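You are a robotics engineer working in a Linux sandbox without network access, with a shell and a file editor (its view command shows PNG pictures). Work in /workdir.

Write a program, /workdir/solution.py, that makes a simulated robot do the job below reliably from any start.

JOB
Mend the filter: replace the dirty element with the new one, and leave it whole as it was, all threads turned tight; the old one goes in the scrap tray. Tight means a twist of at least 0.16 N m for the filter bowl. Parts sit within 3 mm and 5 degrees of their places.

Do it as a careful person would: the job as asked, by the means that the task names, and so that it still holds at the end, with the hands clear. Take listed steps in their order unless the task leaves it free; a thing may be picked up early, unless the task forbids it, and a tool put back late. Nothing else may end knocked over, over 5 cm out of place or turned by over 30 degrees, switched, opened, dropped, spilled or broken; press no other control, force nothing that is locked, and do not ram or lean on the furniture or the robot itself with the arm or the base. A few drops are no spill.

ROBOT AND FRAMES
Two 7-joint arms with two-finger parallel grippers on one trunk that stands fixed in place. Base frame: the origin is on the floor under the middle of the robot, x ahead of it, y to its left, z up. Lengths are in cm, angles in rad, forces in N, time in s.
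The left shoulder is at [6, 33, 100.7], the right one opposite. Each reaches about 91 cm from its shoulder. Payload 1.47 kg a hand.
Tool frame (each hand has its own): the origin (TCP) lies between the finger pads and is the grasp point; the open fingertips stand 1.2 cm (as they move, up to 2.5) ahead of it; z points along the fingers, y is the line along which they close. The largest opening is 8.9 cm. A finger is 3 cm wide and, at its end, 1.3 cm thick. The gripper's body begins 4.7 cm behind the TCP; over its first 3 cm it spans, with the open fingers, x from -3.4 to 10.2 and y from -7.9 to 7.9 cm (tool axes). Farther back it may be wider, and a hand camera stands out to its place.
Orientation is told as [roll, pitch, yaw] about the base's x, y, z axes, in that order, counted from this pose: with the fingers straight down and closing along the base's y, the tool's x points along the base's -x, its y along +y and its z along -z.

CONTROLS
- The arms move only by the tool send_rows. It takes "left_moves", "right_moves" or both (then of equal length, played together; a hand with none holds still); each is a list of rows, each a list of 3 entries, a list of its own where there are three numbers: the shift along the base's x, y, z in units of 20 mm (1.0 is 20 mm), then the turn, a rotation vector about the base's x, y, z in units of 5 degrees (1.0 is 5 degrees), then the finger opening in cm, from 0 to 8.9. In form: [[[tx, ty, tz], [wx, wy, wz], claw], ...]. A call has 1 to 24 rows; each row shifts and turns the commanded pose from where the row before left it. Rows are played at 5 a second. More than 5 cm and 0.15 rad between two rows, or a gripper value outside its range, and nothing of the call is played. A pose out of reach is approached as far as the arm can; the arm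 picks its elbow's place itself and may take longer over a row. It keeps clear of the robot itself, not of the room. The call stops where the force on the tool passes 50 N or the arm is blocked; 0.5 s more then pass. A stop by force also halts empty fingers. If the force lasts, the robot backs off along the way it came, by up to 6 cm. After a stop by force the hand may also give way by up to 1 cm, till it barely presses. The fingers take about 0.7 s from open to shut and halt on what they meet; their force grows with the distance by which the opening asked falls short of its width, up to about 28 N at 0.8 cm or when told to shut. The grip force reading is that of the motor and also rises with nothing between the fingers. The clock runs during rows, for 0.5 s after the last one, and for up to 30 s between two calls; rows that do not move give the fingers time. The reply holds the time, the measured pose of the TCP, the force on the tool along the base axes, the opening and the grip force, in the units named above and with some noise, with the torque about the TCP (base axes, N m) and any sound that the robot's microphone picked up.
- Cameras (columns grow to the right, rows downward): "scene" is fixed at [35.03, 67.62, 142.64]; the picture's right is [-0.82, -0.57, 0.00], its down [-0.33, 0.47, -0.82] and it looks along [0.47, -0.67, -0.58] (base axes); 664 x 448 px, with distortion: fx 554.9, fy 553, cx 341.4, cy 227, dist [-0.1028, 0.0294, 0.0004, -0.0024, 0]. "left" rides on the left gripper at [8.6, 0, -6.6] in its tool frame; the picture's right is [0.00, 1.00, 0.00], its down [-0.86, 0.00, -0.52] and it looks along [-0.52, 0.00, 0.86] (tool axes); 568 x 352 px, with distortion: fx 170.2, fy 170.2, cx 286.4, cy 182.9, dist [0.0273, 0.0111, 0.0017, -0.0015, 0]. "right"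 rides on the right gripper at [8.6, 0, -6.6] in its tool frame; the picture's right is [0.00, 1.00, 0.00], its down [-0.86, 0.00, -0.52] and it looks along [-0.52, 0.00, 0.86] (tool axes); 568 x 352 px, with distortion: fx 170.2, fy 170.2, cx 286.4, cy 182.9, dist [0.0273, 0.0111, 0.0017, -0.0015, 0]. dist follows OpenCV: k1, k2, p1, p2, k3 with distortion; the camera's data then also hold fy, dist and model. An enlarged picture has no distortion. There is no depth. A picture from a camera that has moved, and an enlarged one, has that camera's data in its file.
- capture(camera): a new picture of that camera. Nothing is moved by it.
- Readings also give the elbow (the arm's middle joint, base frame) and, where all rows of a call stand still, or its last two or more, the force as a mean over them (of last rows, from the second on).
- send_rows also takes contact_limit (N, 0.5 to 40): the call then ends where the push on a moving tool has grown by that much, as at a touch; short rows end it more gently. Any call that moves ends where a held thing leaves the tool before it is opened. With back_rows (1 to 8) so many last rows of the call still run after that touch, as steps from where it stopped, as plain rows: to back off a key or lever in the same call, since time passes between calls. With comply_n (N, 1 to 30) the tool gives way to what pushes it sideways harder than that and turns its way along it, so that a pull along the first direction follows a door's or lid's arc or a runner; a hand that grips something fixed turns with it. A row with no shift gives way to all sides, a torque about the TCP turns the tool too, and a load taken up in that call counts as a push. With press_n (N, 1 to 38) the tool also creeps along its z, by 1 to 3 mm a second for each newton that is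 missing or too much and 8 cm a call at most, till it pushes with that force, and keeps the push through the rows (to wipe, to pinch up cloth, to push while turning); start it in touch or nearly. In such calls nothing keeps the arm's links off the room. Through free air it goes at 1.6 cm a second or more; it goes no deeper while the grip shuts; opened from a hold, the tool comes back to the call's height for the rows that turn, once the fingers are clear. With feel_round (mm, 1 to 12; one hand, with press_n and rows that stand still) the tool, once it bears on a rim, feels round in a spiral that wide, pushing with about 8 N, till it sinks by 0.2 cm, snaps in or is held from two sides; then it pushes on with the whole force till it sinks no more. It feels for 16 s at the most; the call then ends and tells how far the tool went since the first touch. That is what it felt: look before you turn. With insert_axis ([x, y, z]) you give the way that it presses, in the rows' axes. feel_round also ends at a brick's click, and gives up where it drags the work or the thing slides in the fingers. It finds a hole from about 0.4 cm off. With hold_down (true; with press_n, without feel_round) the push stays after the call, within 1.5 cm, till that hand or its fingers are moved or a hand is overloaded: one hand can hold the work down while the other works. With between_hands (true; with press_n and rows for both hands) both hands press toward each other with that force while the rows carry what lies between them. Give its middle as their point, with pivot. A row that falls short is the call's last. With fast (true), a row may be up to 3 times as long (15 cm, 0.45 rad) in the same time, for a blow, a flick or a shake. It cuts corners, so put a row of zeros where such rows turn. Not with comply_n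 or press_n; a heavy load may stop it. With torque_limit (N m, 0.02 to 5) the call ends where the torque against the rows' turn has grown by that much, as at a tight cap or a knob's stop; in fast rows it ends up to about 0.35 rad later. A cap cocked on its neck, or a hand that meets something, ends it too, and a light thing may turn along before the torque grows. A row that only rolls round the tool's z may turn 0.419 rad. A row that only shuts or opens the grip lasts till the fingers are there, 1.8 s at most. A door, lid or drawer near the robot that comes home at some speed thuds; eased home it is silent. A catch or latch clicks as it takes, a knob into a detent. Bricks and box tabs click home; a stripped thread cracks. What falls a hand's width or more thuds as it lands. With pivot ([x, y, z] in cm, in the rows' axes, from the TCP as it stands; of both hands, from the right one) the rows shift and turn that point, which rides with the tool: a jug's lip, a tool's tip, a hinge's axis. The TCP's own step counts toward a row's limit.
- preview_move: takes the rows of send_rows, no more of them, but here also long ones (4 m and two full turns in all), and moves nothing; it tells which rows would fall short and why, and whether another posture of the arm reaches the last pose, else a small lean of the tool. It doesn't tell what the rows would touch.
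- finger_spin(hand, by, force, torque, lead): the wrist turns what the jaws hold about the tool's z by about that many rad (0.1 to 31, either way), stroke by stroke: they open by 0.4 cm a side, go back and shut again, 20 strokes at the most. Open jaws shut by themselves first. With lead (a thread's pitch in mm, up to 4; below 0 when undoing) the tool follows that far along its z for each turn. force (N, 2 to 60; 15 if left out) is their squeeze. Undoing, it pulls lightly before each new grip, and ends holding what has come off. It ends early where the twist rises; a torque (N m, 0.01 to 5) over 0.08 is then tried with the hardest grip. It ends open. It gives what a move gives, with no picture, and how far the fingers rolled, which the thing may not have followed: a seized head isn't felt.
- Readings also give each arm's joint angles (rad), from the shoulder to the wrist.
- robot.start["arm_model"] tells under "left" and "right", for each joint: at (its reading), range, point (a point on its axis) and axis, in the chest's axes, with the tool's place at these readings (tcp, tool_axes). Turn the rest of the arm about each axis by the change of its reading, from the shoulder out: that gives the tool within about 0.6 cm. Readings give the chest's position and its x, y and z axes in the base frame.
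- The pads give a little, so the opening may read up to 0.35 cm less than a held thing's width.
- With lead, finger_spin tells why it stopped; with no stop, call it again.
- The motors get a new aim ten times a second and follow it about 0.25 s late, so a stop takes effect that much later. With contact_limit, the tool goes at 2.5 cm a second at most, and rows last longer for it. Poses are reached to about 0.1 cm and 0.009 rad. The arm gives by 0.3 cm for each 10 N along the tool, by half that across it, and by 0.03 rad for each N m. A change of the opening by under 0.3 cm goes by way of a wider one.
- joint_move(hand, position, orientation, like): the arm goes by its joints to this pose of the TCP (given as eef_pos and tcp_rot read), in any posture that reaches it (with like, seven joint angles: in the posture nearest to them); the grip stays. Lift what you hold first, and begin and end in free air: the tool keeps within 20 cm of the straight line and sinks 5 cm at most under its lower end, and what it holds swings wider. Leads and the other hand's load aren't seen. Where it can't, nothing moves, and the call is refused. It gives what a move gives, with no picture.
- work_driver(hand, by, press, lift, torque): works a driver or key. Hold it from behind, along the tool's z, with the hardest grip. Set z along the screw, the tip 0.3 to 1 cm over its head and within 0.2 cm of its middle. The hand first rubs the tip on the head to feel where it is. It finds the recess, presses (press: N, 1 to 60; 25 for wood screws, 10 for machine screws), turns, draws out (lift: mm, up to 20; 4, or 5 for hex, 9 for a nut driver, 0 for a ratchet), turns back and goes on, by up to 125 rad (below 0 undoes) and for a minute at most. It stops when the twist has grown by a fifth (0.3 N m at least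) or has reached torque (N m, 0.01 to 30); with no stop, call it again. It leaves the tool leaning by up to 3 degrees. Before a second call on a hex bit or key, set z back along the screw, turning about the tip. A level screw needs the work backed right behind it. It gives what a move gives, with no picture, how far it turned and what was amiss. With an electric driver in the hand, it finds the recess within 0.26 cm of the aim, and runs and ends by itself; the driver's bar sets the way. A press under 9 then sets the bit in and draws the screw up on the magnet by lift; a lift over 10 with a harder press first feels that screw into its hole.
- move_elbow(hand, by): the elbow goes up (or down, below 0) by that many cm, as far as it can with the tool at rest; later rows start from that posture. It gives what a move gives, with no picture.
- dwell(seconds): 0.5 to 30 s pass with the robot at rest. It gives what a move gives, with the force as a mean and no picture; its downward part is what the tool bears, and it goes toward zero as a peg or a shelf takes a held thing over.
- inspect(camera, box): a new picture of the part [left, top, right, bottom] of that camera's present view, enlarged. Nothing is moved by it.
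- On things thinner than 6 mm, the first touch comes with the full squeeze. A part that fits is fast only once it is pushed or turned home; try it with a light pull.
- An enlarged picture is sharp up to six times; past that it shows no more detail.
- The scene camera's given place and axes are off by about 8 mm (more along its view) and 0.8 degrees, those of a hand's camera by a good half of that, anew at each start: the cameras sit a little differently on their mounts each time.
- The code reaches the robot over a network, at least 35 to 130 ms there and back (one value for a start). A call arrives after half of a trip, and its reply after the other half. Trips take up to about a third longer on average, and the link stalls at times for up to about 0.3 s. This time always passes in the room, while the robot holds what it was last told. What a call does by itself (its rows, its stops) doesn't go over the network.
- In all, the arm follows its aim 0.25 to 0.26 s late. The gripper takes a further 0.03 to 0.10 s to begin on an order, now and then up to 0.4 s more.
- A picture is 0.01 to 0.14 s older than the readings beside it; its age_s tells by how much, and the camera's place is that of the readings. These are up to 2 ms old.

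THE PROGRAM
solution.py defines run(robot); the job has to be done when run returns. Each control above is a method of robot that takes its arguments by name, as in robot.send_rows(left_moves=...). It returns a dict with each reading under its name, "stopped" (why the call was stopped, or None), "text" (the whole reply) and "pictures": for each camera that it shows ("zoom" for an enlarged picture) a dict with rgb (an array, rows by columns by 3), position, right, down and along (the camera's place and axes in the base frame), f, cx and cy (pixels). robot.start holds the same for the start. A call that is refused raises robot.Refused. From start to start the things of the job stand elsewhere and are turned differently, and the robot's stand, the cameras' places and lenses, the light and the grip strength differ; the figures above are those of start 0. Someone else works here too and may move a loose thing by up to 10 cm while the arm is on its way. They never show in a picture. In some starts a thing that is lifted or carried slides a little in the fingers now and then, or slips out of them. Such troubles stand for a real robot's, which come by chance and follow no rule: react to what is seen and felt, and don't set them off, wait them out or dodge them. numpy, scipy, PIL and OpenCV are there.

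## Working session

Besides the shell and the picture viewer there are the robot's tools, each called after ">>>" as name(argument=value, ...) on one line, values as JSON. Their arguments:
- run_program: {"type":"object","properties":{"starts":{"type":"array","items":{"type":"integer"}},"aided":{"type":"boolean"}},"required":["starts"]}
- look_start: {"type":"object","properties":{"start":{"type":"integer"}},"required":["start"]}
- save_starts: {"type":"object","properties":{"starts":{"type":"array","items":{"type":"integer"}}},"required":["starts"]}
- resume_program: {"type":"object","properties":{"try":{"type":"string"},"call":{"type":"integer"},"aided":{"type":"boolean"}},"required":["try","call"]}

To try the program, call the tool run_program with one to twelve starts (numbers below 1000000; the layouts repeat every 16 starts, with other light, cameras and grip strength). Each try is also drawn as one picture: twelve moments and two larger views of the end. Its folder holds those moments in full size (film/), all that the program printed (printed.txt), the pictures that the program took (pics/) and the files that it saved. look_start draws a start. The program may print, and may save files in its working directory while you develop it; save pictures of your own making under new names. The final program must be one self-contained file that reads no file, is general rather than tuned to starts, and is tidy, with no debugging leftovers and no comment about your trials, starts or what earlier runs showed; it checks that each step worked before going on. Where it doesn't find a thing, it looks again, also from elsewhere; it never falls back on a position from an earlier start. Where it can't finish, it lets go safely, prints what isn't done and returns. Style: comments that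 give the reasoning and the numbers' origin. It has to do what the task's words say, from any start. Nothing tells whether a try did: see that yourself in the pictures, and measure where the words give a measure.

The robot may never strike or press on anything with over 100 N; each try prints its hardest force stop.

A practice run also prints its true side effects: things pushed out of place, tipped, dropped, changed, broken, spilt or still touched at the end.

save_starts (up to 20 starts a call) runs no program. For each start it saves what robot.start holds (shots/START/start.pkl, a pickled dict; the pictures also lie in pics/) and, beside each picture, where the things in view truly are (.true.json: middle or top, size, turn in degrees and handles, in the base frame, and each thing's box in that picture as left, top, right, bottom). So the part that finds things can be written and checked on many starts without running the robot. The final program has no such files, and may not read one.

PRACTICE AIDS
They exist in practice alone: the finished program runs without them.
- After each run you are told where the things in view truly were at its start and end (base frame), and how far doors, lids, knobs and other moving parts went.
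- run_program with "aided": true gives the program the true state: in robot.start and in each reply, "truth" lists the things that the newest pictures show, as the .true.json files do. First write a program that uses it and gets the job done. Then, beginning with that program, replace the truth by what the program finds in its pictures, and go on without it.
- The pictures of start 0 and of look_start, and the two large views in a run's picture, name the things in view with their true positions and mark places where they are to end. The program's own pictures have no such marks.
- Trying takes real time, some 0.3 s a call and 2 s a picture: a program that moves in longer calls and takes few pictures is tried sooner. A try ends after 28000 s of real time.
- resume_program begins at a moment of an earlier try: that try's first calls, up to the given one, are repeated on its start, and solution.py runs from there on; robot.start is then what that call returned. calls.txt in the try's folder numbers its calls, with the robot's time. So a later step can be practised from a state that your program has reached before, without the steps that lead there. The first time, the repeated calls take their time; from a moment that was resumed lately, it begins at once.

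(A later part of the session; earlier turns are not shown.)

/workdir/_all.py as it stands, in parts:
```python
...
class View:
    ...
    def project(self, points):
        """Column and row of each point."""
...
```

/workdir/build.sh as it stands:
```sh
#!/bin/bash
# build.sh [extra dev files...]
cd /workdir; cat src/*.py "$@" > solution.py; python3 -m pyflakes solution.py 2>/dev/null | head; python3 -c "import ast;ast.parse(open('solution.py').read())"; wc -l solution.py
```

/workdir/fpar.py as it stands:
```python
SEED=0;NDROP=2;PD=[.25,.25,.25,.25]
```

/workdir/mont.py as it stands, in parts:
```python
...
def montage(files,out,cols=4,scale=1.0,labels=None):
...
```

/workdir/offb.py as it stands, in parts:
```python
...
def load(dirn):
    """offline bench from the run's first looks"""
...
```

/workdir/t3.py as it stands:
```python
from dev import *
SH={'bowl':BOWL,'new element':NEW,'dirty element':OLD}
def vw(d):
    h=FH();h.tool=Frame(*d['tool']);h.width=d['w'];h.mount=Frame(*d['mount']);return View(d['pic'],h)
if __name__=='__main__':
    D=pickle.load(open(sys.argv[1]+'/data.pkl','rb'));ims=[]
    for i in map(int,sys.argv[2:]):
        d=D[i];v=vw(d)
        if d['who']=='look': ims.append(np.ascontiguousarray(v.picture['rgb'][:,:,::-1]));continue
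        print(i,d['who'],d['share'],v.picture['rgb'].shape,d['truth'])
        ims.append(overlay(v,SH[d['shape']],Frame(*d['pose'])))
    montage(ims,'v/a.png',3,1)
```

```bash
cd /workdir && python3 - <<'EOF'
from t3 import *
D=pickle.load(open('runs/020_start33/data.pkl','rb'))
ims=[]
for i in (24,44,52,89):
    v=vw(D[i]);u,w=v.project(np.array([72.1,5.5,77.8]));u=int(u);w=int(w)
    im=v.picture['rgb'][:,:,::-1];im=cv2.copyMakeBorder(im,80,80,80,80,0)[w+20:w+140,u+20:u+140]
    ims.append(cv2.resize(im,(480,480),interpolation=cv2.INTER_CUBIC))
montage(ims,'v/a.png',4,1)
EOF
```

```text
(no output)
```

View /workdir/v/a.png

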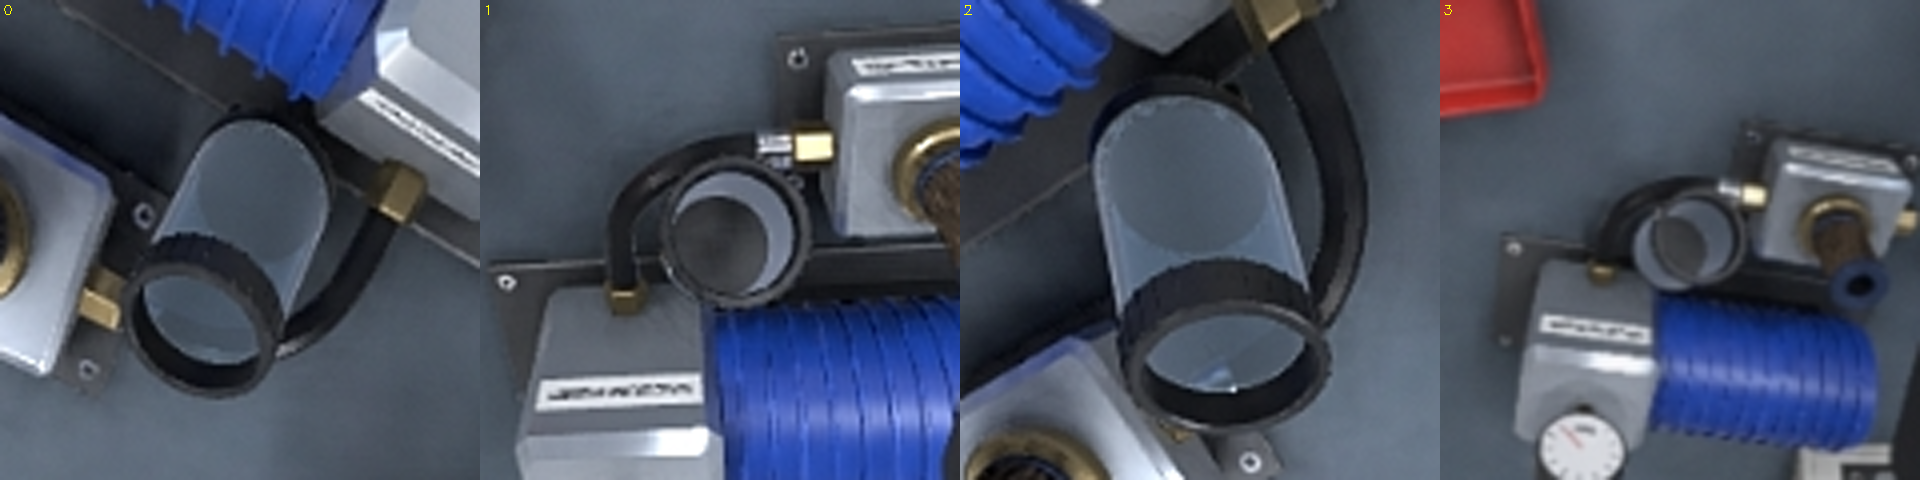

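```bash
cd /workdir && ./build.sh fpar.py fault.py tail.py
```

```text
1547 solution.py
```

>>> run_program(starts=[32,33,34,35,36,37,38,39,43,45,46,47], aided=true)

```text
start 32: the program ran to its end; ended at 331 s after 266 calls; force stops 0; side effects: none; picture: runs/021_start32/film.png
truly, at the start (base frame, cm): element middle [72.9, 20.5, 76.5], turned 51.0 degrees; filter bowl middle [68.5, 4.0, 83.0], turned -90.0 degrees; dirty element middle [68.5, 4.0, 82.0], turned -90.0 degrees; filter scrap top [62.3, -18.3, 74.4], turned -122.0 degrees; scrap tray middle [62.3, -18.3, 75.7], turned -122.0 degrees
truly, at the end (base frame, cm): element middle [72.9, 20.5, 76.5], turned 51.0 degrees; filter bowl middle [73.5, 12.9, 78.5], turned -158.0 degrees; dirty element middle [68.5, 4.0, 82.0], turned -90.0 degrees; filter scrap top [62.3, -18.3, 74.4], turned -122.0 degrees; scrap tray middle [62.3, -18.3, 75.7], turned -122.0 degrees
done: find the parts
the bowl has left the fingers
stopped, as the bowl is where the fingers cannot get at it. Not done: take the bowl off; put the dirty element in the scrap tray; fit the new element; screw the bowl on tight

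start 33: the program ran to its end; ended at 293 s after 190 calls; force stops 0; side effects: none; picture: runs/021_start33/film.png
truly, at the start (base frame, cm): element middle [69.8, 25.3, 76.5], turned -150.0 degrees; filter bowl middle [68.5, 14.0, 83.0], turned -90.0 degrees; dirty element middle [68.5, 14.0, 82.0], turned -90.0 degrees; filter scrap top [61.0, -12.1, 74.4], turned -73.0 degrees; scrap tray middle [61.0, -12.1, 75.7], turned -73.0 degrees
truly, at the end (base frame, cm): element middle [69.8, 25.3, 76.5], turned -150.0 degrees; filter bowl middle [59.9, 4.0, 78.5], turned 170.0 degrees; dirty element middle [67.5, 2.2, 76.5], turned -126.0 degrees; filter scrap top [61.0, -12.1, 74.4], turned -73.0 degrees; scrap tray middle [61.0, -12.1, 75.7], turned -73.0 degrees
done: find the parts
the bowl has left the fingers
done: take the bowl off
the dirty element has left the fingers
stopped, as the dirty element is where the fingers cannot get at it. Not done: put the dirty element in the scrap tray; fit the new element; screw the bowl on tight

start 34: the program ran to its end; ended at 532 s after 355 calls; force stops 0; side effects: none; picture: runs/021_start34/film.png
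truly, at the start (base frame, cm): element middle [55.7, 18.1, 76.5], turned 82.0 degrees; filter bowl middle [68.5, 4.0, 83.0], turned -90.0 degrees; dirty element middle [68.5, 4.0, 82.0], turned -90.0 degrees; filter scrap top [60.8, -19.1, 74.4], turned -61.0 degrees; scrap tray middle [60.8, -19.1, 75.7], turned -61.0 degrees
truly, at the end (base frame, cm): element middle [68.5, 4.1, 82.0], turned -62.0 degrees; filter bowl middle [68.5, 4.0, 83.0], turned -92.0 degrees; dirty element middle [60.8, -19.2, 76.9], turned 176.0 degrees; filter scrap top [60.8, -19.1, 74.4], turned -60.0 degrees; scrap tray middle [60.8, -19.1, 75.7], turned -60.0 degrees
done: find the parts
done: take the bowl off
the dirty element has left the fingers
done: put the dirty element in the scrap tray
the new element has left the fingers
done: fit the new element
the bowl was turned down with 0.28 N m
done: screw the bowl on tight

start 35: the program ran to its end; ended at 193 s after 133 calls; force stops 0; side effects: filter bowl on the floor; picture: runs/021_start35/film.png
truly, at the start (base frame, cm): element middle [74.7, 17.4, 76.5], turned -155.0 degrees; filter bowl middle [68.5, 9.0, 83.0], turned -90.0 degrees; dirty element middle [68.5, 9.0, 82.0], turned -90.0 degrees; filter scrap top [67.0, -20.7, 74.4], turned -95.0 degrees; scrap tray middle [67.0, -20.7, 75.7], turned -95.0 degrees
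truly, at the end (base frame, cm): element middle [74.7, 17.4, 76.5], turned -155.0 degrees; filter bowl middle [77.0, -33.1, 2.7], turned -90.0 degrees; dirty element middle [68.5, 9.0, 82.0], turned -90.0 degrees; filter scrap top [67.1, -20.8, 74.4], turned -95.0 degrees; scrap tray middle [67.1, -20.8, 75.7], turned -95.0 degrees
done: find the parts
the bowl has left the fingers
stopped, as the bowl is where the fingers cannot get at it. Not done: take the bowl off; put the dirty element in the scrap tray; fit the new element; screw the bowl on tight

start 36: the program ran to its end; ended at 591 s after 378 calls; force stops 0; side effects: none; picture: runs/021_start36/film.png
truly, at the start (base frame, cm): element middle [70.4, 29.2, 76.5], turned -156.0 degrees; filter bowl middle [68.5, 14.0, 83.0], turned -90.0 degrees; dirty element middle [68.5, 14.0, 82.0], turned -90.0 degrees; filter scrap top [63.1, -8.5, 74.4], turned -81.0 degrees; plastic cup middle [35.0, 88.0, 90.8], turned -81.0 degrees; plastic cup middle [22.0, 88.0, 90.8], turned -90.0 degrees; cup stack middle [35.0, 88.0, 87.7], turned -81.0 degrees; cup stack middle [22.0, 88.0, 87.7], turned -90.0 degrees; scrap tray middle [63.1, -8.5, 75.7], turned -81.0 degrees; plastic cup middle [35.0, 101.0, 90.8], turned -63.0 degrees; cup stack middle [35.0, 101.0, 87.7], turned -63.0 degrees
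truly, at the end (base frame, cm): element middle [68.5, 14.1, 82.0], turned -158.0 degrees; filter bowl middle [68.5, 14.0, 83.0], turned -84.0 degrees; dirty element middle [63.2, -8.4, 75.9], turned 90.0 degrees; filter scrap top [63.2, -8.5, 74.4], turned -81.0 degrees; scrap tray middle [63.2, -8.5, 75.7], turned -81.0 degrees
done: find the parts
done: take the bowl off
the dirty element has left the fingers
done: put the dirty element in the scrap tray
the new element has left the fingers
done: fit the new element
the bowl was turned down with 0.26 N m
done: screw the bowl on tight

start 37: the program ran to its end; ended at 495 s after 333 calls; force stops 0; side effects: none; picture: runs/021_start37/film.png
truly, at the start (base frame, cm): element middle [73.5, 13.4, 76.5], turned -32.0 degrees; filter bowl middle [68.5, 4.0, 83.0], turned -90.0 degrees; dirty element middle [68.5, 4.0, 82.0], turned -90.0 degrees; filter scrap top [61.1, -13.6, 74.4], turned -110.0 degrees; scrap tray middle [61.1, -13.6, 75.7], turned -110.0 degrees
truly, at the end (base frame, cm): element middle [68.5, 4.0, 82.0], turned -150.0 degrees; filter bowl middle [68.5, 4.0, 83.0], turned -86.0 degrees; dirty element middle [61.0, -13.6, 76.9], turned -119.0 degrees; filter scrap top [61.1, -13.6, 74.4], turned -110.0 degrees; scrap tray middle [61.1, -13.6, 75.7], turned -110.0 degrees
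done: find the parts
done: take the bowl off
the dirty element has left the fingers
done: put the dirty element in the scrap tray
the new element has left the fingers
done: fit the new element
the bowl was turned down with 0.26 N m
done: screw the bowl on tight

start 38: the program ran to its end; ended at 220 s after 150 calls; force stops 0; side effects: none; picture: runs/021_start38/film.png
truly, at the start (base frame, cm): element middle [70.6, 14.0, 76.5], turned 18.0 degrees; filter bowl middle [68.5, 4.0, 83.0], turned -90.0 degrees; dirty element middle [68.5, 4.0, 82.0], turned -90.0 degrees; filter scrap top [61.9, -14.6, 74.4], turned -113.0 degrees; scrap tray middle [61.9, -14.6, 75.7], turned -113.0 degrees
truly, at the end (base frame, cm): element middle [70.6, 14.0, 76.5], turned 18.0 degrees; filter bowl middle [59.4, 13.8, 78.5], turned 43.0 degrees; dirty element middle [63.0, -5.1, 76.9], turned 14.0 degrees; filter scrap top [61.9, -14.7, 74.4], turned -113.0 degrees; scrap tray middle [61.9, -14.7, 75.7], turned -113.0 degrees; leaflet middle [99.9, 19.6, 87.3], turned -100.0 degrees
done: find the parts
the bowl has left the fingers
done: take the bowl off
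the left hand did not get where it was sent
stopped, as the left hand did not get where it was sent. Not done: put the dirty element in the scrap tray; fit the new element; screw the bowl on tight
the hands are not clear, as the left hand did not get where it was sent

start 39: the program ran to its end; ended at 417 s after 321 calls; force stops 0; side effects: filter bowl on the floor; picture: runs/021_start39/film.png
truly, at the start (base frame, cm): element middle [65.1, 32.1, 76.5], turned 103.0 degrees; filter bowl middle [68.5, 4.0, 83.0], turned -90.0 degrees; dirty element middle [68.5, 4.0, 82.0], turned -90.0 degrees; filter scrap top [72.0, -24.4, 74.4], turned -64.0 degrees; scrap tray middle [72.0, -24.4, 75.7], turned -64.0 degrees
truly, at the end (base frame, cm): element middle [65.1, 32.1, 76.5], turned 103.0 degrees; filter bowl middle [28.8, -8.3, 2.7], turned -2.0 degrees; dirty element middle [68.5, 4.0, 82.0], turned -90.0 degrees; filter scrap top [72.0, -24.4, 74.4], turned -64.0 degrees; scrap tray middle [72.0, -24.4, 75.7], turned -64.0 degrees
done: find the parts
the bowl has left the fingers
stopped, as the bowl was not found. Not done: take the bowl off; put the dirty element in the scrap tray; fit the new element; screw the bowl on tight

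start 43: the program ran to its end; ended at 569 s after 399 calls; force stops 0; side effects: none; picture: runs/021_start43/film.png
truly, at the start (base frame, cm): element middle [62.3, 10.6, 76.5], turned -168.0 degrees; filter bowl middle [68.5, -1.0, 83.0], turned -90.0 degrees; dirty element middle [68.5, -1.0, 82.0], turned -90.0 degrees; filter scrap top [70.3, -23.0, 74.4], turned -79.0 degrees
truly, at the end (base frame, cm): element middle [68.5, -1.0, 82.0], turned 161.0 degrees; filter bowl middle [68.5, -1.0, 83.0], turned -89.0 degrees; dirty element middle [70.2, -23.0, 76.9], turned -162.0 degrees; filter scrap top [70.3, -23.1, 74.4], turned -78.0 degrees; scrap tray middle [70.3, -23.1, 75.7], turned -78.0 degrees
done: find the parts
the bowl has left the fingers
the bowl has left the fingers
done: take the bowl off
done: put the dirty element in the scrap tray
the new element has left the fingers
done: fit the new element
the bowl was turned down with 0.26 N m
done: screw the bowl on tight

start 45: the program ran to its end; ended at 427 s after 327 calls; force stops 0; side effects: none; picture: runs/021_start45/film.png
truly, at the start (base frame, cm): element middle [56.5, 19.2, 76.5], turned -44.0 degrees; filter bowl middle [68.5, 9.0, 83.0], turned -90.0 degrees; dirty element middle [68.5, 9.0, 82.0], turned -90.0 degrees; filter scrap top [69.1, -21.9, 74.4], turned -89.0 degrees
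truly, at the end (base frame, cm): element middle [56.5, 19.2, 76.5], turned -44.0 degrees; filter bowl middle [72.0, 1.2, 77.8], turned -98.0 degrees; dirty element middle [68.5, 9.0, 82.0], turned -90.0 degrees; filter scrap top [69.1, -21.9, 74.4], turned -89.0 degrees; scrap tray middle [69.1, -21.9, 75.7], turned -89.0 degrees
done: find the parts
the bowl has left the fingers
stopped, as the bowl was not found. Not done: take the bowl off; put the dirty element in the scrap tray; fit the new element; screw the bowl on tight

start 46: the program ran to its end; ended at 449 s after 350 calls; force stops 0; side effects: none; picture: runs/021_start46/film.png
truly, at the start (base frame, cm): element middle [65.1, 22.5, 76.5], turned -65.0 degrees; filter bowl middle [68.5, 4.0, 83.0], turned -90.0 degrees; dirty element middle [68.5, 4.0, 82.0], turned -90.0 degrees; filter scrap top [63.1, -25.6, 74.4], turned -88.0 degrees
truly, at the end (base frame, cm): element middle [65.1, 22.5, 76.5], turned -65.0 degrees; filter bowl middle [61.5, -8.0, 76.6], turned 162.0 degrees; dirty element middle [68.5, 4.0, 82.0], turned -90.0 degrees; filter scrap top [63.1, -26.0, 74.4], turned -90.0 degrees; scrap tray middle [63.1, -26.0, 75.7], turned -90.0 degrees
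done: find the parts
the bowl has left the fingers
stopped, as the bowl could not be put in its place. Not done: take the bowl off; put the dirty element in the scrap tray; fit the new element; screw the bowl on tight

start 47: the program ran to its end; ended at 365 s after 263 calls; force stops 0; side effects: none; picture: runs/021_start47/film.png
truly, at the start (base frame, cm): element middle [69.7, 20.8, 76.5], turned -23.0 degrees; filter bowl middle [68.5, -1.0, 83.0], turned -90.0 degrees; dirty element middle [68.5, -1.0, 82.0], turned -90.0 degrees; filter scrap top [60.6, -24.3, 74.4], turned -120.0 degrees; plastic cup middle [35.0, 73.0, 90.8], turned -81.0 degrees; plastic cup middle [22.0, 73.0, 90.8], turned -90.0 degrees; cup stack middle [35.0, 73.0, 87.7], turned -81.0 degrees; cup stack middle [22.0, 73.0, 87.7], turned -90.0 degrees; plastic cup middle [35.0, 86.0, 90.8], turned -63.0 degrees; scrap tray middle [60.6, -24.3, 75.7], turned -120.0 degrees; plastic cup middle [22.0, 86.0, 90.8], turned -72.0 degrees; cup stack middle [35.0, 86.0, 87.7], turned -63.0 degrees; cup stack middle [22.0, 86.0, 87.7], turned -72.0 degrees; duct tape middle [55.0, 80.0, 82.4], turned 0.0 degrees
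truly, at the end (base frame, cm): element middle [69.7, 20.8, 76.5], turned -23.0 degrees; filter bowl middle [53.3, 16.6, 78.5], turned 119.0 degrees; dirty element middle [68.5, -1.0, 82.0], turned -90.0 degrees; filter scrap top [60.6, -24.3, 74.4], turned -120.0 degrees; scrap tray middle [60.6, -24.3, 75.7], turned -120.0 degrees; plastic cup middle [35.0, 73.0, 90.8], turned -81.0 degrees
done: find the parts
the bowl has left the fingers
stopped, as the bowl is where the fingers cannot get at it. Not done: take the bowl off; put the dirty element in the scrap tray; fit the new element; screw the bowl on tight
```

```bash
cd /workdir && cat at.sh lg.sh; for s in 32 47; do echo "=== $s"; awk '/^DROP/{f=1} f' runs/021_start$s/log.txt | cut -c1-200 | head -150 | grep -v "share 0\.[0-4]"; done
```

```text
#!/bin/bash
# at.sh dir pattern before after : log lines round the first match
n=$(grep -n -- "$2" $1/log.txt | head -1 | cut -d: -f1); ./lg.sh $1 $((n-$3>0?n-$3:1)) $((n+$4)) ${5:-330} | sed -e "s/'name.*'centre'//" -e "s/'size[^]]*\]//" -e 's/the commanded pose is now the measured one//' -e 's/approached as far as the arm can//'
#!/bin/bash
# compact log view: lg.sh dir from to
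sed -n "${2:-1},${3:-9999}p" $1/log.txt | sed -e 's/stopped in row \([0-9]*\) (\(left\|right\) hand): /r\1 /' -e 's/the force on the tool changed by as much as was asked.*/touch/' -e 's/, /,/g' | cut -c1-${4:-200}
=== 32
DROP take_bowl_off row 5 of 6
87 143.6 l put/travel/move 10 [60.44, 15.0, 91.79] [0.002, -0.002, -1.178] F [0.2, 0.4, -0.2] Tz 0.01 w 0.0 q [1.091, 0.525, 1.176, 1.95]  >> heard: thud
PRINT the bowl has left the fingers
88 145.0 l persist/recover/set_fingers 3 [60.44, 14.99, 91.79] [0.002, -0.002, -1.178] F [-0.1, -0.7, 0.2] Tz -0.03 w 1.02 q [1.091, 0.525, 1.176, 1.95]  
89 148.8 l persist/recover/probe 8 [60.49, 15.04, 99.77] [0.002, -0.002, -1.178] F [-0.3, -0.3, 0.8] Tz 0.01 w 1.02 q [1.089, 0.466, 1.368, 1.991]  
90 150.5 l persist/recover/set_fingers 3 [60.49, 15.04, 99.76] [0.002, -0.002, -1.178] F [-0.3, 0.4, -0.7] Tz 0.0 w 8.87 q [1.089, 0.468, 1.368, 1.991]  
124 177.5 l find/travel/move 24 [60.44, 15.03, 99.8] [-0.002, -0.002, 1.759] F [0.4, 0.0, 0.7] Tz 0.0 w 8.87 q [0.691, 0.164, 1.297, -1.168]  
125 180.5 l find/travel/move 12 [60.48, 15.02, 99.74] [-0.002, -0.003, 0.084] F [0.3, 0.3, -0.7] Tz -0.02 w 8.87 q [0.513, 0.084, 1.285, -2.793]  
126 181.4 l find/travel/move 2 [60.49, 14.94, 94.13] [-0.002, 0.0, 0.085] F [-0.2, -0.4, -0.1] Tz 0.02 w 8.87 q [0.548, 0.112, 1.141, -2.808]  
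   FIT 69 spot bowl left share 0.50 [63.66, 8.58, 82.1] tilt 117.4 err [-9.84, -4.32, 3.6] (180, -158.0) 
144 195.1 l find/travel/move 2 [60.46, 15.0, 98.58] [-0.002, -0.002, 0.085] F [0.6, -0.4, -0.7] Tz -0.03 w 8.87 q [0.538, 0.096, 1.255, -2.798]  
145 199.6 l find/travel/move 20 [60.44, 15.04, 98.62] [0.002, 0.002, 2.828] F [0.6, -0.2, 0.6] Tz -0.02 w 8.87 q [0.843, 0.257, 1.278, -0.159]  
146 200.6 l find/travel/move 2 [60.42, 14.96, 94.16] [0.002, 0.002, 2.826] F [0.5, -0.1, -0.3] Tz 0.0 w 8.87 q [0.836, 0.276, 1.164, -0.175]  
   FIT 73 spot bowl left share 0.51 [73.65, 12.85, 78.46] tilt 0.0 err [0.15, -0.05, -0.04] (180, -158.0) 
   FIT 77 spot bowl left share 0.56 [75.45, 12.87, 77.83] tilt 97.0 err [1.95, -0.03, -0.67] (180, -158.0) 
   FIT 83 spot bowl left share 0.58 [70.24, 2.26, 79.74] tilt 72.7 err [-3.26, -10.64, 1.24] (180, -158.0) 
   FIT 85 spot bowl left share 0.57 [73.53, 12.3, 80.85] tilt 23.5 err [0.03, -0.6, 2.35] (180, -158.0) 
163 217.6 l find/travel/move 3 [60.48, 15.05, 105.69] [0.002, 0.002, 2.826] F [0.2, -0.4, -0.6] Tz -0.03 w 8.87 q [0.785, 0.232, 1.475, -0.138]  
164 222.2 l find/travel/move 20 [57.02, 20.02, 105.87] [-0.004, 0.0, 0.152] F [0.0, -0.2, -0.2] Tz -0.01 w 8.87 q [0.545, 0.061, 1.398, -2.782]  
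177 230.7 l find/travel/move 5 [56.95, 0.09, 105.81] [0.002, 0.0, -0.167] F [-0.3, -0.4, -0.4] Tz 0.0 w 8.87 q [0.714, 0.101, 1.541, -2.787]  
192 244.8 l park/travel/move 13 [42.01, 33.04, 105.84] [0.0, 0.002, 1.202] F [0.3, -0.1, 0.8] Tz 0.0 w 8.87 q [0.503, -0.173, 1.389, -1.773]  
193 246.6 l travel/park/unfold 0 [41.98, 33.01, 105.67] [0.002, 0.002, 0.398] F [-0.1, -0.3, 0.2] Tz 0.0 w 8.87 q [0.175, -0.058, 1.37, -2.688]  
194 248.9 r find/travel/move 5 [57.09, -20.06, 105.7] [0.002, -0.003, -0.148] F [-0.7, 0.2, 0.8] Tz 0.0 w 8.89 q [0.302, 0.009, 1.391, -2.751]  
211 263.0 r find/travel/move 5 [56.81, -0.02, 105.71] [-0.001, 0.0, 0.171] F [0.1, -0.2, -0.6] Tz 0.0 w 8.89 q [0.503, -0.056, 1.531, -2.709]  
228 277.5 r park/travel/move 13 [42.05, -32.93, 105.68] [-0.004, -0.002, -1.199] F [0.1, -0.2, 0.9] Tz 0.01 w 8.89 q [0.15, -0.051, 1.372, -1.892]  
229 279.1 r travel/park/unfold 0 [42.0, -32.94, 105.65] [0.002, 0.002, -0.4] F [0.0, 0.4, 0.8] Tz 0.02 w 8.89 q [0.202, -0.063, 1.37, -2.679]  
230 283.9 l find/travel/move 20 [63.99, -0.09, 105.8] [0.002, 0.068, 2.623] F [0.9, 0.4, -0.2] Tz 0.02 w 8.87 q [0.504, -0.028, 1.648, 0.009]  
231 284.7 l find/travel/move 1 [63.99, -0.07, 105.8] [0.002, 0.068, 2.621] F [0.0, 0.0, -0.4] Tz 0.01 w 8.87 q [0.503, -0.028, 1.646, 0.007]  
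   FIT 146 spot bowl left share 0.51 [74.06, 13.56, 76.53] tilt 80.7 err [0.56, 0.66, -1.97] (180, -158.0) 
249 313.4 l find/travel/move 5 [63.93, 20.06, 105.72] [0.005, 0.002, 2.92] F [0.4, 0.3, -0.1] Tz 0.0 w 8.87 q [0.253, 0.026, 1.496, -0.016]  
=== 47
DROP take_bowl_off row 3 of 6
95 168.3 r put/travel/move 8 [62.02, 8.01, 91.81] [0.002, 0.0, -0.318] F [-0.1, 0.4, -1.2] Tz 0.01 w 0.02 q [0.4, -0.501, 1.482, -2.026]  >> heard: thud
PRINT the bowl has left the fingers
96 169.7 r persist/recover/set_fingers 3 [62.02, 8.01, 91.81] [0.002, 0.0, -0.318] F [1.0, -0.2, -0.8] Tz 0.0 w 1.03 q [0.4, -0.501, 1.482, -2.026]  
97 173.7 r persist/recover/probe 8 [62.01, 7.98, 99.81] [0.058, -0.038, -0.318] F [0.0, -0.4, 0.1] Tz 0.0 w 1.03 q [0.438, -0.487, 1.588, -2.056]  
98 175.7 r persist/recover/set_fingers 3 [61.98, 8.02, 99.77] [0.058, -0.037, -0.318] F [0.3, 0.4, 0.3] Tz 0.0 w 8.88 q [0.438, -0.485, 1.588, -2.056]  
131 204.2 r find/travel/move 5 [61.95, 8.09, 99.75] [0.025, -0.063, 0.234] F [-0.2, -0.1, -0.2] Tz -0.02 w 8.88 q [0.433, -0.532, 1.6, -2.597]  
132 205.2 r find/travel/move 2 [61.93, 8.14, 94.23] [-0.004, -0.002, 0.236] F [0.5, 0.4, 0.6] Tz -0.01 w 8.88 q [0.443, -0.532, 1.583, -2.595]  
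   FIT 56 spot bowl right share 0.61 [53.38, 16.82, 78.77] tilt 0.0 err [0.08, 0.22, 0.27] (180, 119.0) 
150 221.0 r find/travel/move 2 [62.04, 8.02, 98.55] [0.017, -0.049, 0.234] F [-0.8, 0.5, 0.1] Tz 0.02 w 8.88 q [0.436, -0.522, 1.597, -2.599]  
151 225.8 r find/travel/move 20 [62.0, 8.06, 98.52] [-0.002, 0.05, -2.503] F [0.2, 0.4, -0.4] Tz -0.03 w 8.88 q [0.506, -0.309, 1.562, 0.084]  
152 226.9 r find/travel/move 2 [61.98, 8.01, 93.94] [-0.003, 0.001, -2.503] F [0.4, -1.6, -0.3] Tz 0.02 w 8.88 q [0.501, -0.305, 1.525, 0.087]  
   FIT 82 spot bowl right share 0.57 [80.01, 3.14, 80.36] tilt 106.7 err [26.71, -13.46, 1.86] (180, 119.0) 
170 246.2 r park/travel/move 3 [62.01, 8.07, 105.67] [-0.005, 0.164, -2.503] F [-0.4, -0.5, 0.2] Tz -0.03 w 8.88 q [0.492, -0.286, 1.534, 0.082]  
171 250.0 r park/travel/move 12 [42.18, -32.91, 105.77] [0.0, 0.0, -3.137] F [-0.2, -0.3, -0.5] Tz 0.01 w 8.88 q [-0.169, 0.056, 1.37, -0.056]  
172 254.5 r travel/park/unfold 0 [42.01, -33.04, 105.73] [0.002, 0.0, -0.398] F [0.3, 0.1, 0.8] Tz -0.01 w 8.88 q [0.162, -0.052, 1.368, -2.693]  
173 256.9 l find/travel/move 5 [56.95, 19.95, 105.76] [0.0, 0.004, 0.152] F [0.6, 0.3, 0.0] Tz 0.03 w 8.86 q [0.283, 0.009, 1.4, -2.745]  
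182 264.6 l find/travel/move 5 [57.0, 0.01, 105.74] [0.0, 0.005, -0.176] F [-0.9, -0.6, 0.6] Tz 0.0 w 8.86 q [0.489, -0.063, 1.545, -2.71]  
   FIT 95 spot bowl left share 0.55 [53.4, 17.15, 78.56] tilt 0.0 err [0.1, 0.55, 0.06] (180, 119.0) 
194 277.1 l park/travel/move 13 [41.97, 32.92, 105.72] [0.0, -0.004, 1.198] F [-0.2, 0.2, -0.6] Tz -0.02 w 8.86 q [0.164, -0.056, 1.368, -1.888]  
195 278.9 l travel/park/unfold 0 [42.04, 32.93, 105.71] [0.0, -0.002, 0.396] F [0.4, 1.0, 0.6] Tz 0.0 w 8.86 q [0.195, -0.065, 1.368, -2.683]  
196 281.3 r find/travel/move 5 [56.89, -20.02, 105.74] [0.0, 0.002, -0.154] F [0.5, 0.8, 0.0] Tz -0.02 w 8.88 q [0.284, 0.007, 1.398, -2.744]  
214 297.6 r find/travel/move 5 [56.98, 0.09, 105.71] [-0.002, -0.002, 0.175] F [-0.3, 0.9, 0.3] Tz -0.01 w 8.88 q [0.49, -0.065, 1.534, -2.707]  
   FIT 121 spot bowl right share 0.51 [53.59, 16.91, 78.65] tilt 0.0 err [0.29, 0.31, 0.15] (180, 119.0) 
226 309.6 r park/travel/move 13 [42.06, -32.96, 105.62] [0.0, 0.003, -1.201] F [0.3, -0.8, 0.3] Tz -0.03 w 8.88 q [0.168, -0.052, 1.367, -1.89]  
227 311.3 r travel/park/unfold 0 [42.03, -32.98, 105.7] [0.002, 0.004, -0.396] F [-0.7, 0.2, 0.2] Tz -0.01 w 8.88 q [0.178, -0.056, 1.37, -2.691]  
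228 316.2 l find/travel/move 20 [64.03, -0.04, 105.79] [0.0, 0.068, 2.626] F [0.3, -0.6, 0.1] Tz -0.04 w 8.86 q [0.51, -0.016, 1.651, 0.007]  
229 317.0 l find/travel/move 1 [64.02, -0.06, 105.77] [0.0, 0.068, 2.625] F [-0.7, -0.4, -0.1] Tz -0.01 w 8.86 q [0.51, -0.016, 1.648, 0.005]  
247 345.9 l find/travel/move 5 [63.91, 19.93, 105.67] [0.002, 0.0, 2.92] F [-0.2, 0.0, -0.1] Tz 0.01 w 8.86 q [0.269, 0.031, 1.497, -0.017]  
   FIT 147 spot bowl left share 0.53 [52.83, 16.58, 78.82] tilt 0.0 err [-0.47, -0.02, 0.32] (180, 119.0) 
   FIT 151 spot bowl left share 0.67 [74.59, 0.13, 75.52] tilt 89.6 err [21.29, -16.47, -2.98] (180, 119.0) 
   FIT 153 spot dirty element left share 0.96 [68.43, -1.14, 81.97] tilt 0.4 err [-0.07, -0.14, -0.03] (0, -90.0) 
   FIT 155 spot new element left share 0.89 [69.55, 20.82, 76.44] tilt 0.0 err [-0.15, 0.02, -0.06] (0, -23.0) 
PRINT stopped, as the bowl is where the fingers cannot get at it. Not done: take the bowl off; put the dirty element in the scrap tray; fit the new element; screw the bowl on tight
262 360.6 l park/travel/move 7 [42.0, 32.94, 105.61] [-0.002, 0.004, 3.138] F [0.4, -1.6, 0.0] Tz 0.04 w 8.86 q [0.169, -0.056, 1.365, 0.054]  
263 364.5 l withdraw/park/unfold 0 [42.02, 32.99, 105.73] [-0.001, 0.002, 0.401] F [0.2, -1.2, 0.6] Tz 0.01 w 8.86 q [0.169, -0.054, 1.37, -2.686]  
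```

```bash
cd /workdir && for f in $(grep -l "has left the fingers" runs/0[01]*/log.txt); do echo "== $f"; grep -B3 -A14 "has left the fingers" $f | sed -e 's/ q \[.*\]  / /' | cut -c1-190 | grep -v "share 0\.[0-4]" | head -14; done
```

```text
== runs/018_start35/log.txt
      INHAND true [0.02, -0.04, 1.99] was [-0.03, 0.0, 0.67] tool tilt 0.1
93 146.6 l carry/put/move 1 [56.42, 7.98, 86.56] [0.002, -0.002, -1.635] F [-0.5, 0.2, -1.0] Tz 0.03 w 5.17 
94 148.7 l carry/put/probe 10 [56.45, 7.95, 83.95] [0.0, -0.004, -1.635] F [-2.3, 1.2, 4.7] Tz -0.02 w 1.4 q [1.187, 0.579, 0.986, 1.593] STOP stopped in row 8 (left hand): the force on the 
PRINT the bowl has left the fingers
95 150.5 l persist/recover/set_fingers 3 [56.44, 7.96, 83.95] [0.0, -0.004, -1.635] F [-0.6, 0.0, 0.6] Tz -0.03 w 2.44 
96 154.2 l persist/recover/probe 8 [56.37, 8.07, 91.67] [0.002, -0.004, -1.635] F [-0.7, -0.4, 1.3] Tz -0.01 w 2.44 
97 155.8 l persist/recover/set_fingers 3 [56.36, 8.1, 91.68] [0.007, 0.0, -1.635] F [-0.3, -0.5, -0.4] Tz 0.02 w 8.88 
   FIT 27 spot bowl left share 0.92 [56.54, 8.01, 78.67] tilt 0.0 err [0.14, 0.01, 0.17] (0, -94.0) 
PRINT done: take the bowl off
101 163.0 l park/travel/move 4 [56.15, 8.06, 105.37] [0.007, 0.0, -1.635] F [0.3, 0.4, -0.1] Tz -0.01 w 8.88 
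102 165.9 l park/travel/move 8 [41.88, 32.67, 105.25] [0.007, 0.009, -1.203] F [-0.2, 0.1, 0.1] Tz -0.02 w 8.88 
103 173.1 l travel/park/unfold 0 [41.99, 33.03, 105.69] [-0.002, -0.002, 0.4] F [0.0, 0.1, -0.7] Tz 0.0 w 8.88 
104 178.0 r take/travel/move 21 [68.38, 9.02, 105.86] [0.016, 0.37, -2.358] F [0.3, -0.8, 0.8] Tz 0.0 w 8.86 
105 179.6 r take/travel/move 5 [68.49, 9.13, 88.66] [0.004, 0.299, -2.358] F [0.4, -1.0, -0.2] Tz -0.01 w 8.86 
== runs/018_start39/log.txt
151 232.2 l carry/take/probe 4 [65.14, 32.21, 81.27] [-0.002, 0.0, 0.526] F [0.4, 0.5, -0.8] Tz 0.0 w 3.0 
152 233.7 l put/travel/move 3 [65.01, 32.46, 88.2] [-0.004, 0.0, 0.526] F [-0.6, 0.8, 0.0] Tz 0.0 w 3.0 
153 236.5 l put/travel/move 12 [67.74, 8.53, 88.6] [-0.009, 0.005, 0.077] F [0.3, -0.6, -0.2] Tz -0.03 w 0.0 q [0.361, -0.002, 1.206, -2.688] STOP stopped in row 12 (left hand): the held thi
PRINT the new element has left the fingers
154 237.9 l persist/recover/set_fingers 3 [67.87, 8.77, 88.65] [-0.005, 0.002, 0.073] F [-0.2, -0.3, 0.3] Tz 0.01 w 0.99 
155 241.7 l persist/recover/probe 8 [67.8, 8.8, 96.67] [-0.005, 0.002, 0.073] F [-0.1, -0.9, -0.6] Tz -0.05 w 0.99 
156 243.4 l persist/recover/set_fingers 3 [67.81, 8.79, 96.69] [-0.005, 0.002, 0.073] F [0.0, 0.4, -0.1] Tz 0.0 w 8.83 
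   FIT 44 spot new element left share 0.94 [64.1, 17.68, 76.7] tilt 0.0 err [-0.1, -0.02, 0.2] (0, 67.0) 
161 252.0 l take/travel/move 3 [64.05, 17.99, 96.77] [-0.002, -0.005, 0.258] F [0.0, 0.0, -0.6] Tz 0.0 w 8.83 
162 254.1 l take/travel/move 4 [63.96, 18.15, 82.85] [-0.002, -0.005, 0.258] F [0.6, -0.4, 0.4] Tz 0.0 w 8.83 
163 255.7 l carry/take/set_fingers 3 [63.96, 18.16, 82.84] [-0.002, -0.005, 0.258] F [-0.2, -0.3, 0.0] Tz 0.0 w 5.35 
   FIT 46 spot new element left share 0.94 [64.1, 17.76, 76.65] tilt 0.0 err [-0.1, 0.06, 0.15] (0, 67.0) 
167 257.7 l take/travel/move 1 [63.96, 18.17, 82.84] [-0.002, -0.005, 0.258] F [-0.4, 0.5, 0.3] Tz -0.02 w 5.35 
168 258.6 l take/travel/move 1 [64.06, 18.06, 82.85] [-0.002, -0.005, 0.258] F [0.0, 0.1, 0.6] Tz 0.0 w 5.35 
== runs/018_start40/log.txt
193 293.2 l carry/take/probe 4 [59.37, 19.87, 81.33] [-0.004, -0.002, 2.875] F [0.5, 0.0, -1.0] Tz 0.01 w 3.08 
194 294.6 l put/travel/move 3 [59.24, 19.93, 88.22] [-0.004, -0.003, 2.875] F [-0.4, -0.1, -0.5] Tz -0.03 w 3.08 
195 296.7 l put/travel/move 6 [68.49, 8.92, 88.4] [-0.005, 0.0, 3.133] F [-0.6, 0.4, 0.2] Tz -0.01 w 0.0 q [0.356, -0.023, 1.225, 0.37] STOP stopped in row 6 (left hand): the held thing left
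PRINT the new element has left the fingers
196 298.1 l persist/recover/set_fingers 3 [68.49, 8.92, 88.4] [-0.005, 0.0, 3.133] F [0.1, -0.2, -0.2] Tz 0.01 w 0.97 
197 301.9 l persist/recover/probe 8 [68.45, 8.93, 96.4] [-0.005, 0.0, 3.133] F [-0.2, 0.5, -0.4] Tz 0.0 w 0.97 
198 303.9 l persist/recover/set_fingers 3 [68.44, 8.93, 96.37] [-0.005, 0.0, 3.133] F [0.2, -0.9, 0.1] Tz -0.03 w 8.85 
   FIT 60 spot new element left share 0.78 [63.2, 20.39, 75.33] tilt 90.0 err [-0.0, 0.29, -0.27] (90, 4.0) 
206 314.5 l take/travel/move 21 [62.91, 24.24, 96.37] [0.005, 1.119, 1.63] F [-0.8, -0.3, 0.2] Tz -0.01 w 8.85 
207 316.6 l take/travel/move 4 [63.26, 24.69, 80.7] [0.005, 1.119, 1.63] F [-0.6, 0.3, 0.6] Tz -0.01 w 8.85 
208 319.0 l carry/take/set_fingers 3 [63.18, 24.58, 80.59] [0.005, 1.119, 1.632] F [0.3, 0.9, 0.1] Tz -0.03 w 5.36 
   FIT 62 spot new element left share 1.00 [63.26, 20.33, 75.65] tilt 90.0 err [0.06, 0.23, 0.05] (90, 4.0) 
212 321.4 l take/travel/move 1 [63.19, 24.46, 80.98] [0.005, 1.119, 1.632] F [0.4, -0.7, 0.3] Tz -0.02 w 5.36 
213 322.1 l take/travel/move 1 [63.21, 24.46, 80.99] [0.003, 1.119, 1.639] F [-0.7, 0.6, -0.1] Tz 0.01 w 5.36 
== runs/019_start35/log.txt
85 139.9 l take_bowl_off/unscrew/probe 5 [68.59, 8.87, 85.9] [0.002, 0.002, -1.353] F [0.1, 0.8, 0.4] Tz 0.02 w 5.17 
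86 142.1 l put/travel/move 3 [68.49, 8.93, 91.68] [0.0, 0.005, -1.352] F [-0.5, 0.0, -0.3] Tz 0.02 w 5.17 
87 147.3 l put/travel/move 19 [56.54, 7.9, 91.95] [0.003, 0.0, 2.307] F [0.9, 0.0, -0.6] Tz 0.02 w 0.02 q [0.878, 0.209, 1.086, -0.511] STOP stopped in row 19 (left hand): the held thing lef
PRINT the bowl has left the fingers
88 148.6 l persist/recover/set_fingers 3 [56.54, 7.9, 91.96] [0.003, 0.0, 2.307] F [-0.1, -0.6, 0.1] Tz -0.01 w 1.01 
89 152.4 l persist/recover/probe 8 [56.47, 8.01, 99.96] [0.003, 0.0, 2.307] F [-0.3, 0.1, -0.2] Tz 0.0 w 1.01 
90 154.2 l persist/recover/set_fingers 3 [56.47, 8.0, 99.96] [0.003, 0.0, 2.307] F [-0.5, -0.8, -0.4] Tz 0.01 w 8.85 
== runs/019_start48/log.txt
150 223.1 l take/grip/set_fingers 3 [73.04, 20.61, 77.36] [0.003, -0.004, 0.269] F [-0.8, 0.1, 0.2] Tz 0.02 w 3.07 
151 224.4 l carry/take/probe 4 [73.0, 20.57, 79.37] [0.003, -0.002, 0.269] F [-0.9, -0.5, -0.3] Tz 0.01 w 3.07 
152 226.0 l put/travel/move 4 [72.98, 20.48, 87.01] [-0.002, 0.002, 0.269] F [1.2, 0.1, 0.3] Tz -0.03 w 0.0 
PRINT the new element has left the fingers
153 227.3 l persist/recover/set_fingers 3 [72.98, 20.47, 87.03] [-0.002, 0.002, 0.269] F [0.6, -0.9, 0.3] Tz -0.02 w 1.02 
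154 231.1 l persist/recover/probe 8 [73.0, 20.56, 94.84] [-0.002, 0.002, 0.269] F [-0.8, 0.8, -0.1] Tz 0.02 w 1.02 
155 232.8 l persist/recover/set_fingers 3 [73.0, 20.55, 94.87] [-0.002, 0.002, 0.269] F [0.0, 0.0, 0.3] Tz 0.01 w 8.83 
   FIT 43 spot new element left share 0.95 [74.23, 21.12, 76.47] tilt 0.0 err [0.13, 0.02, -0.03] (0, 59.0) 
159 237.2 l take/travel/move 1 [74.24, 21.05, 94.89] [-0.003, 0.002, 0.268] F [-0.3, 0.1, 1.1] Tz -0.03 w 8.83 
160 238.7 l take/travel/move 4 [74.27, 21.08, 82.53] [-0.002, 0.002, 0.269] F [0.3, -0.3, 0.1] Tz 0.03 w 8.83 
161 240.3 l carry/take/set_fingers 3 [74.27, 21.1, 82.5] [-0.002, 0.002, 0.269] F [-0.3, 0.4, 1.1] Tz 0.05 w 5.25 
   FIT 45 spot new element left share 0.97 [74.18, 21.15, 76.59] tilt 0.0 err [0.08, 0.05, 0.09] (0, 59.0) 
165 242.2 l take/travel/move 1 [74.26, 21.12, 82.75] [-0.002, 0.002, 0.269] F [-0.1, 0.1, 0.4] Tz -0.02 w 5.25 
166 243.0 l take/travel/move 1 [74.18, 21.17, 82.68] [-0.002, 0.003, 0.269] F [-0.3, -0.5, -0.1] Tz -0.03 w 5.25 
```

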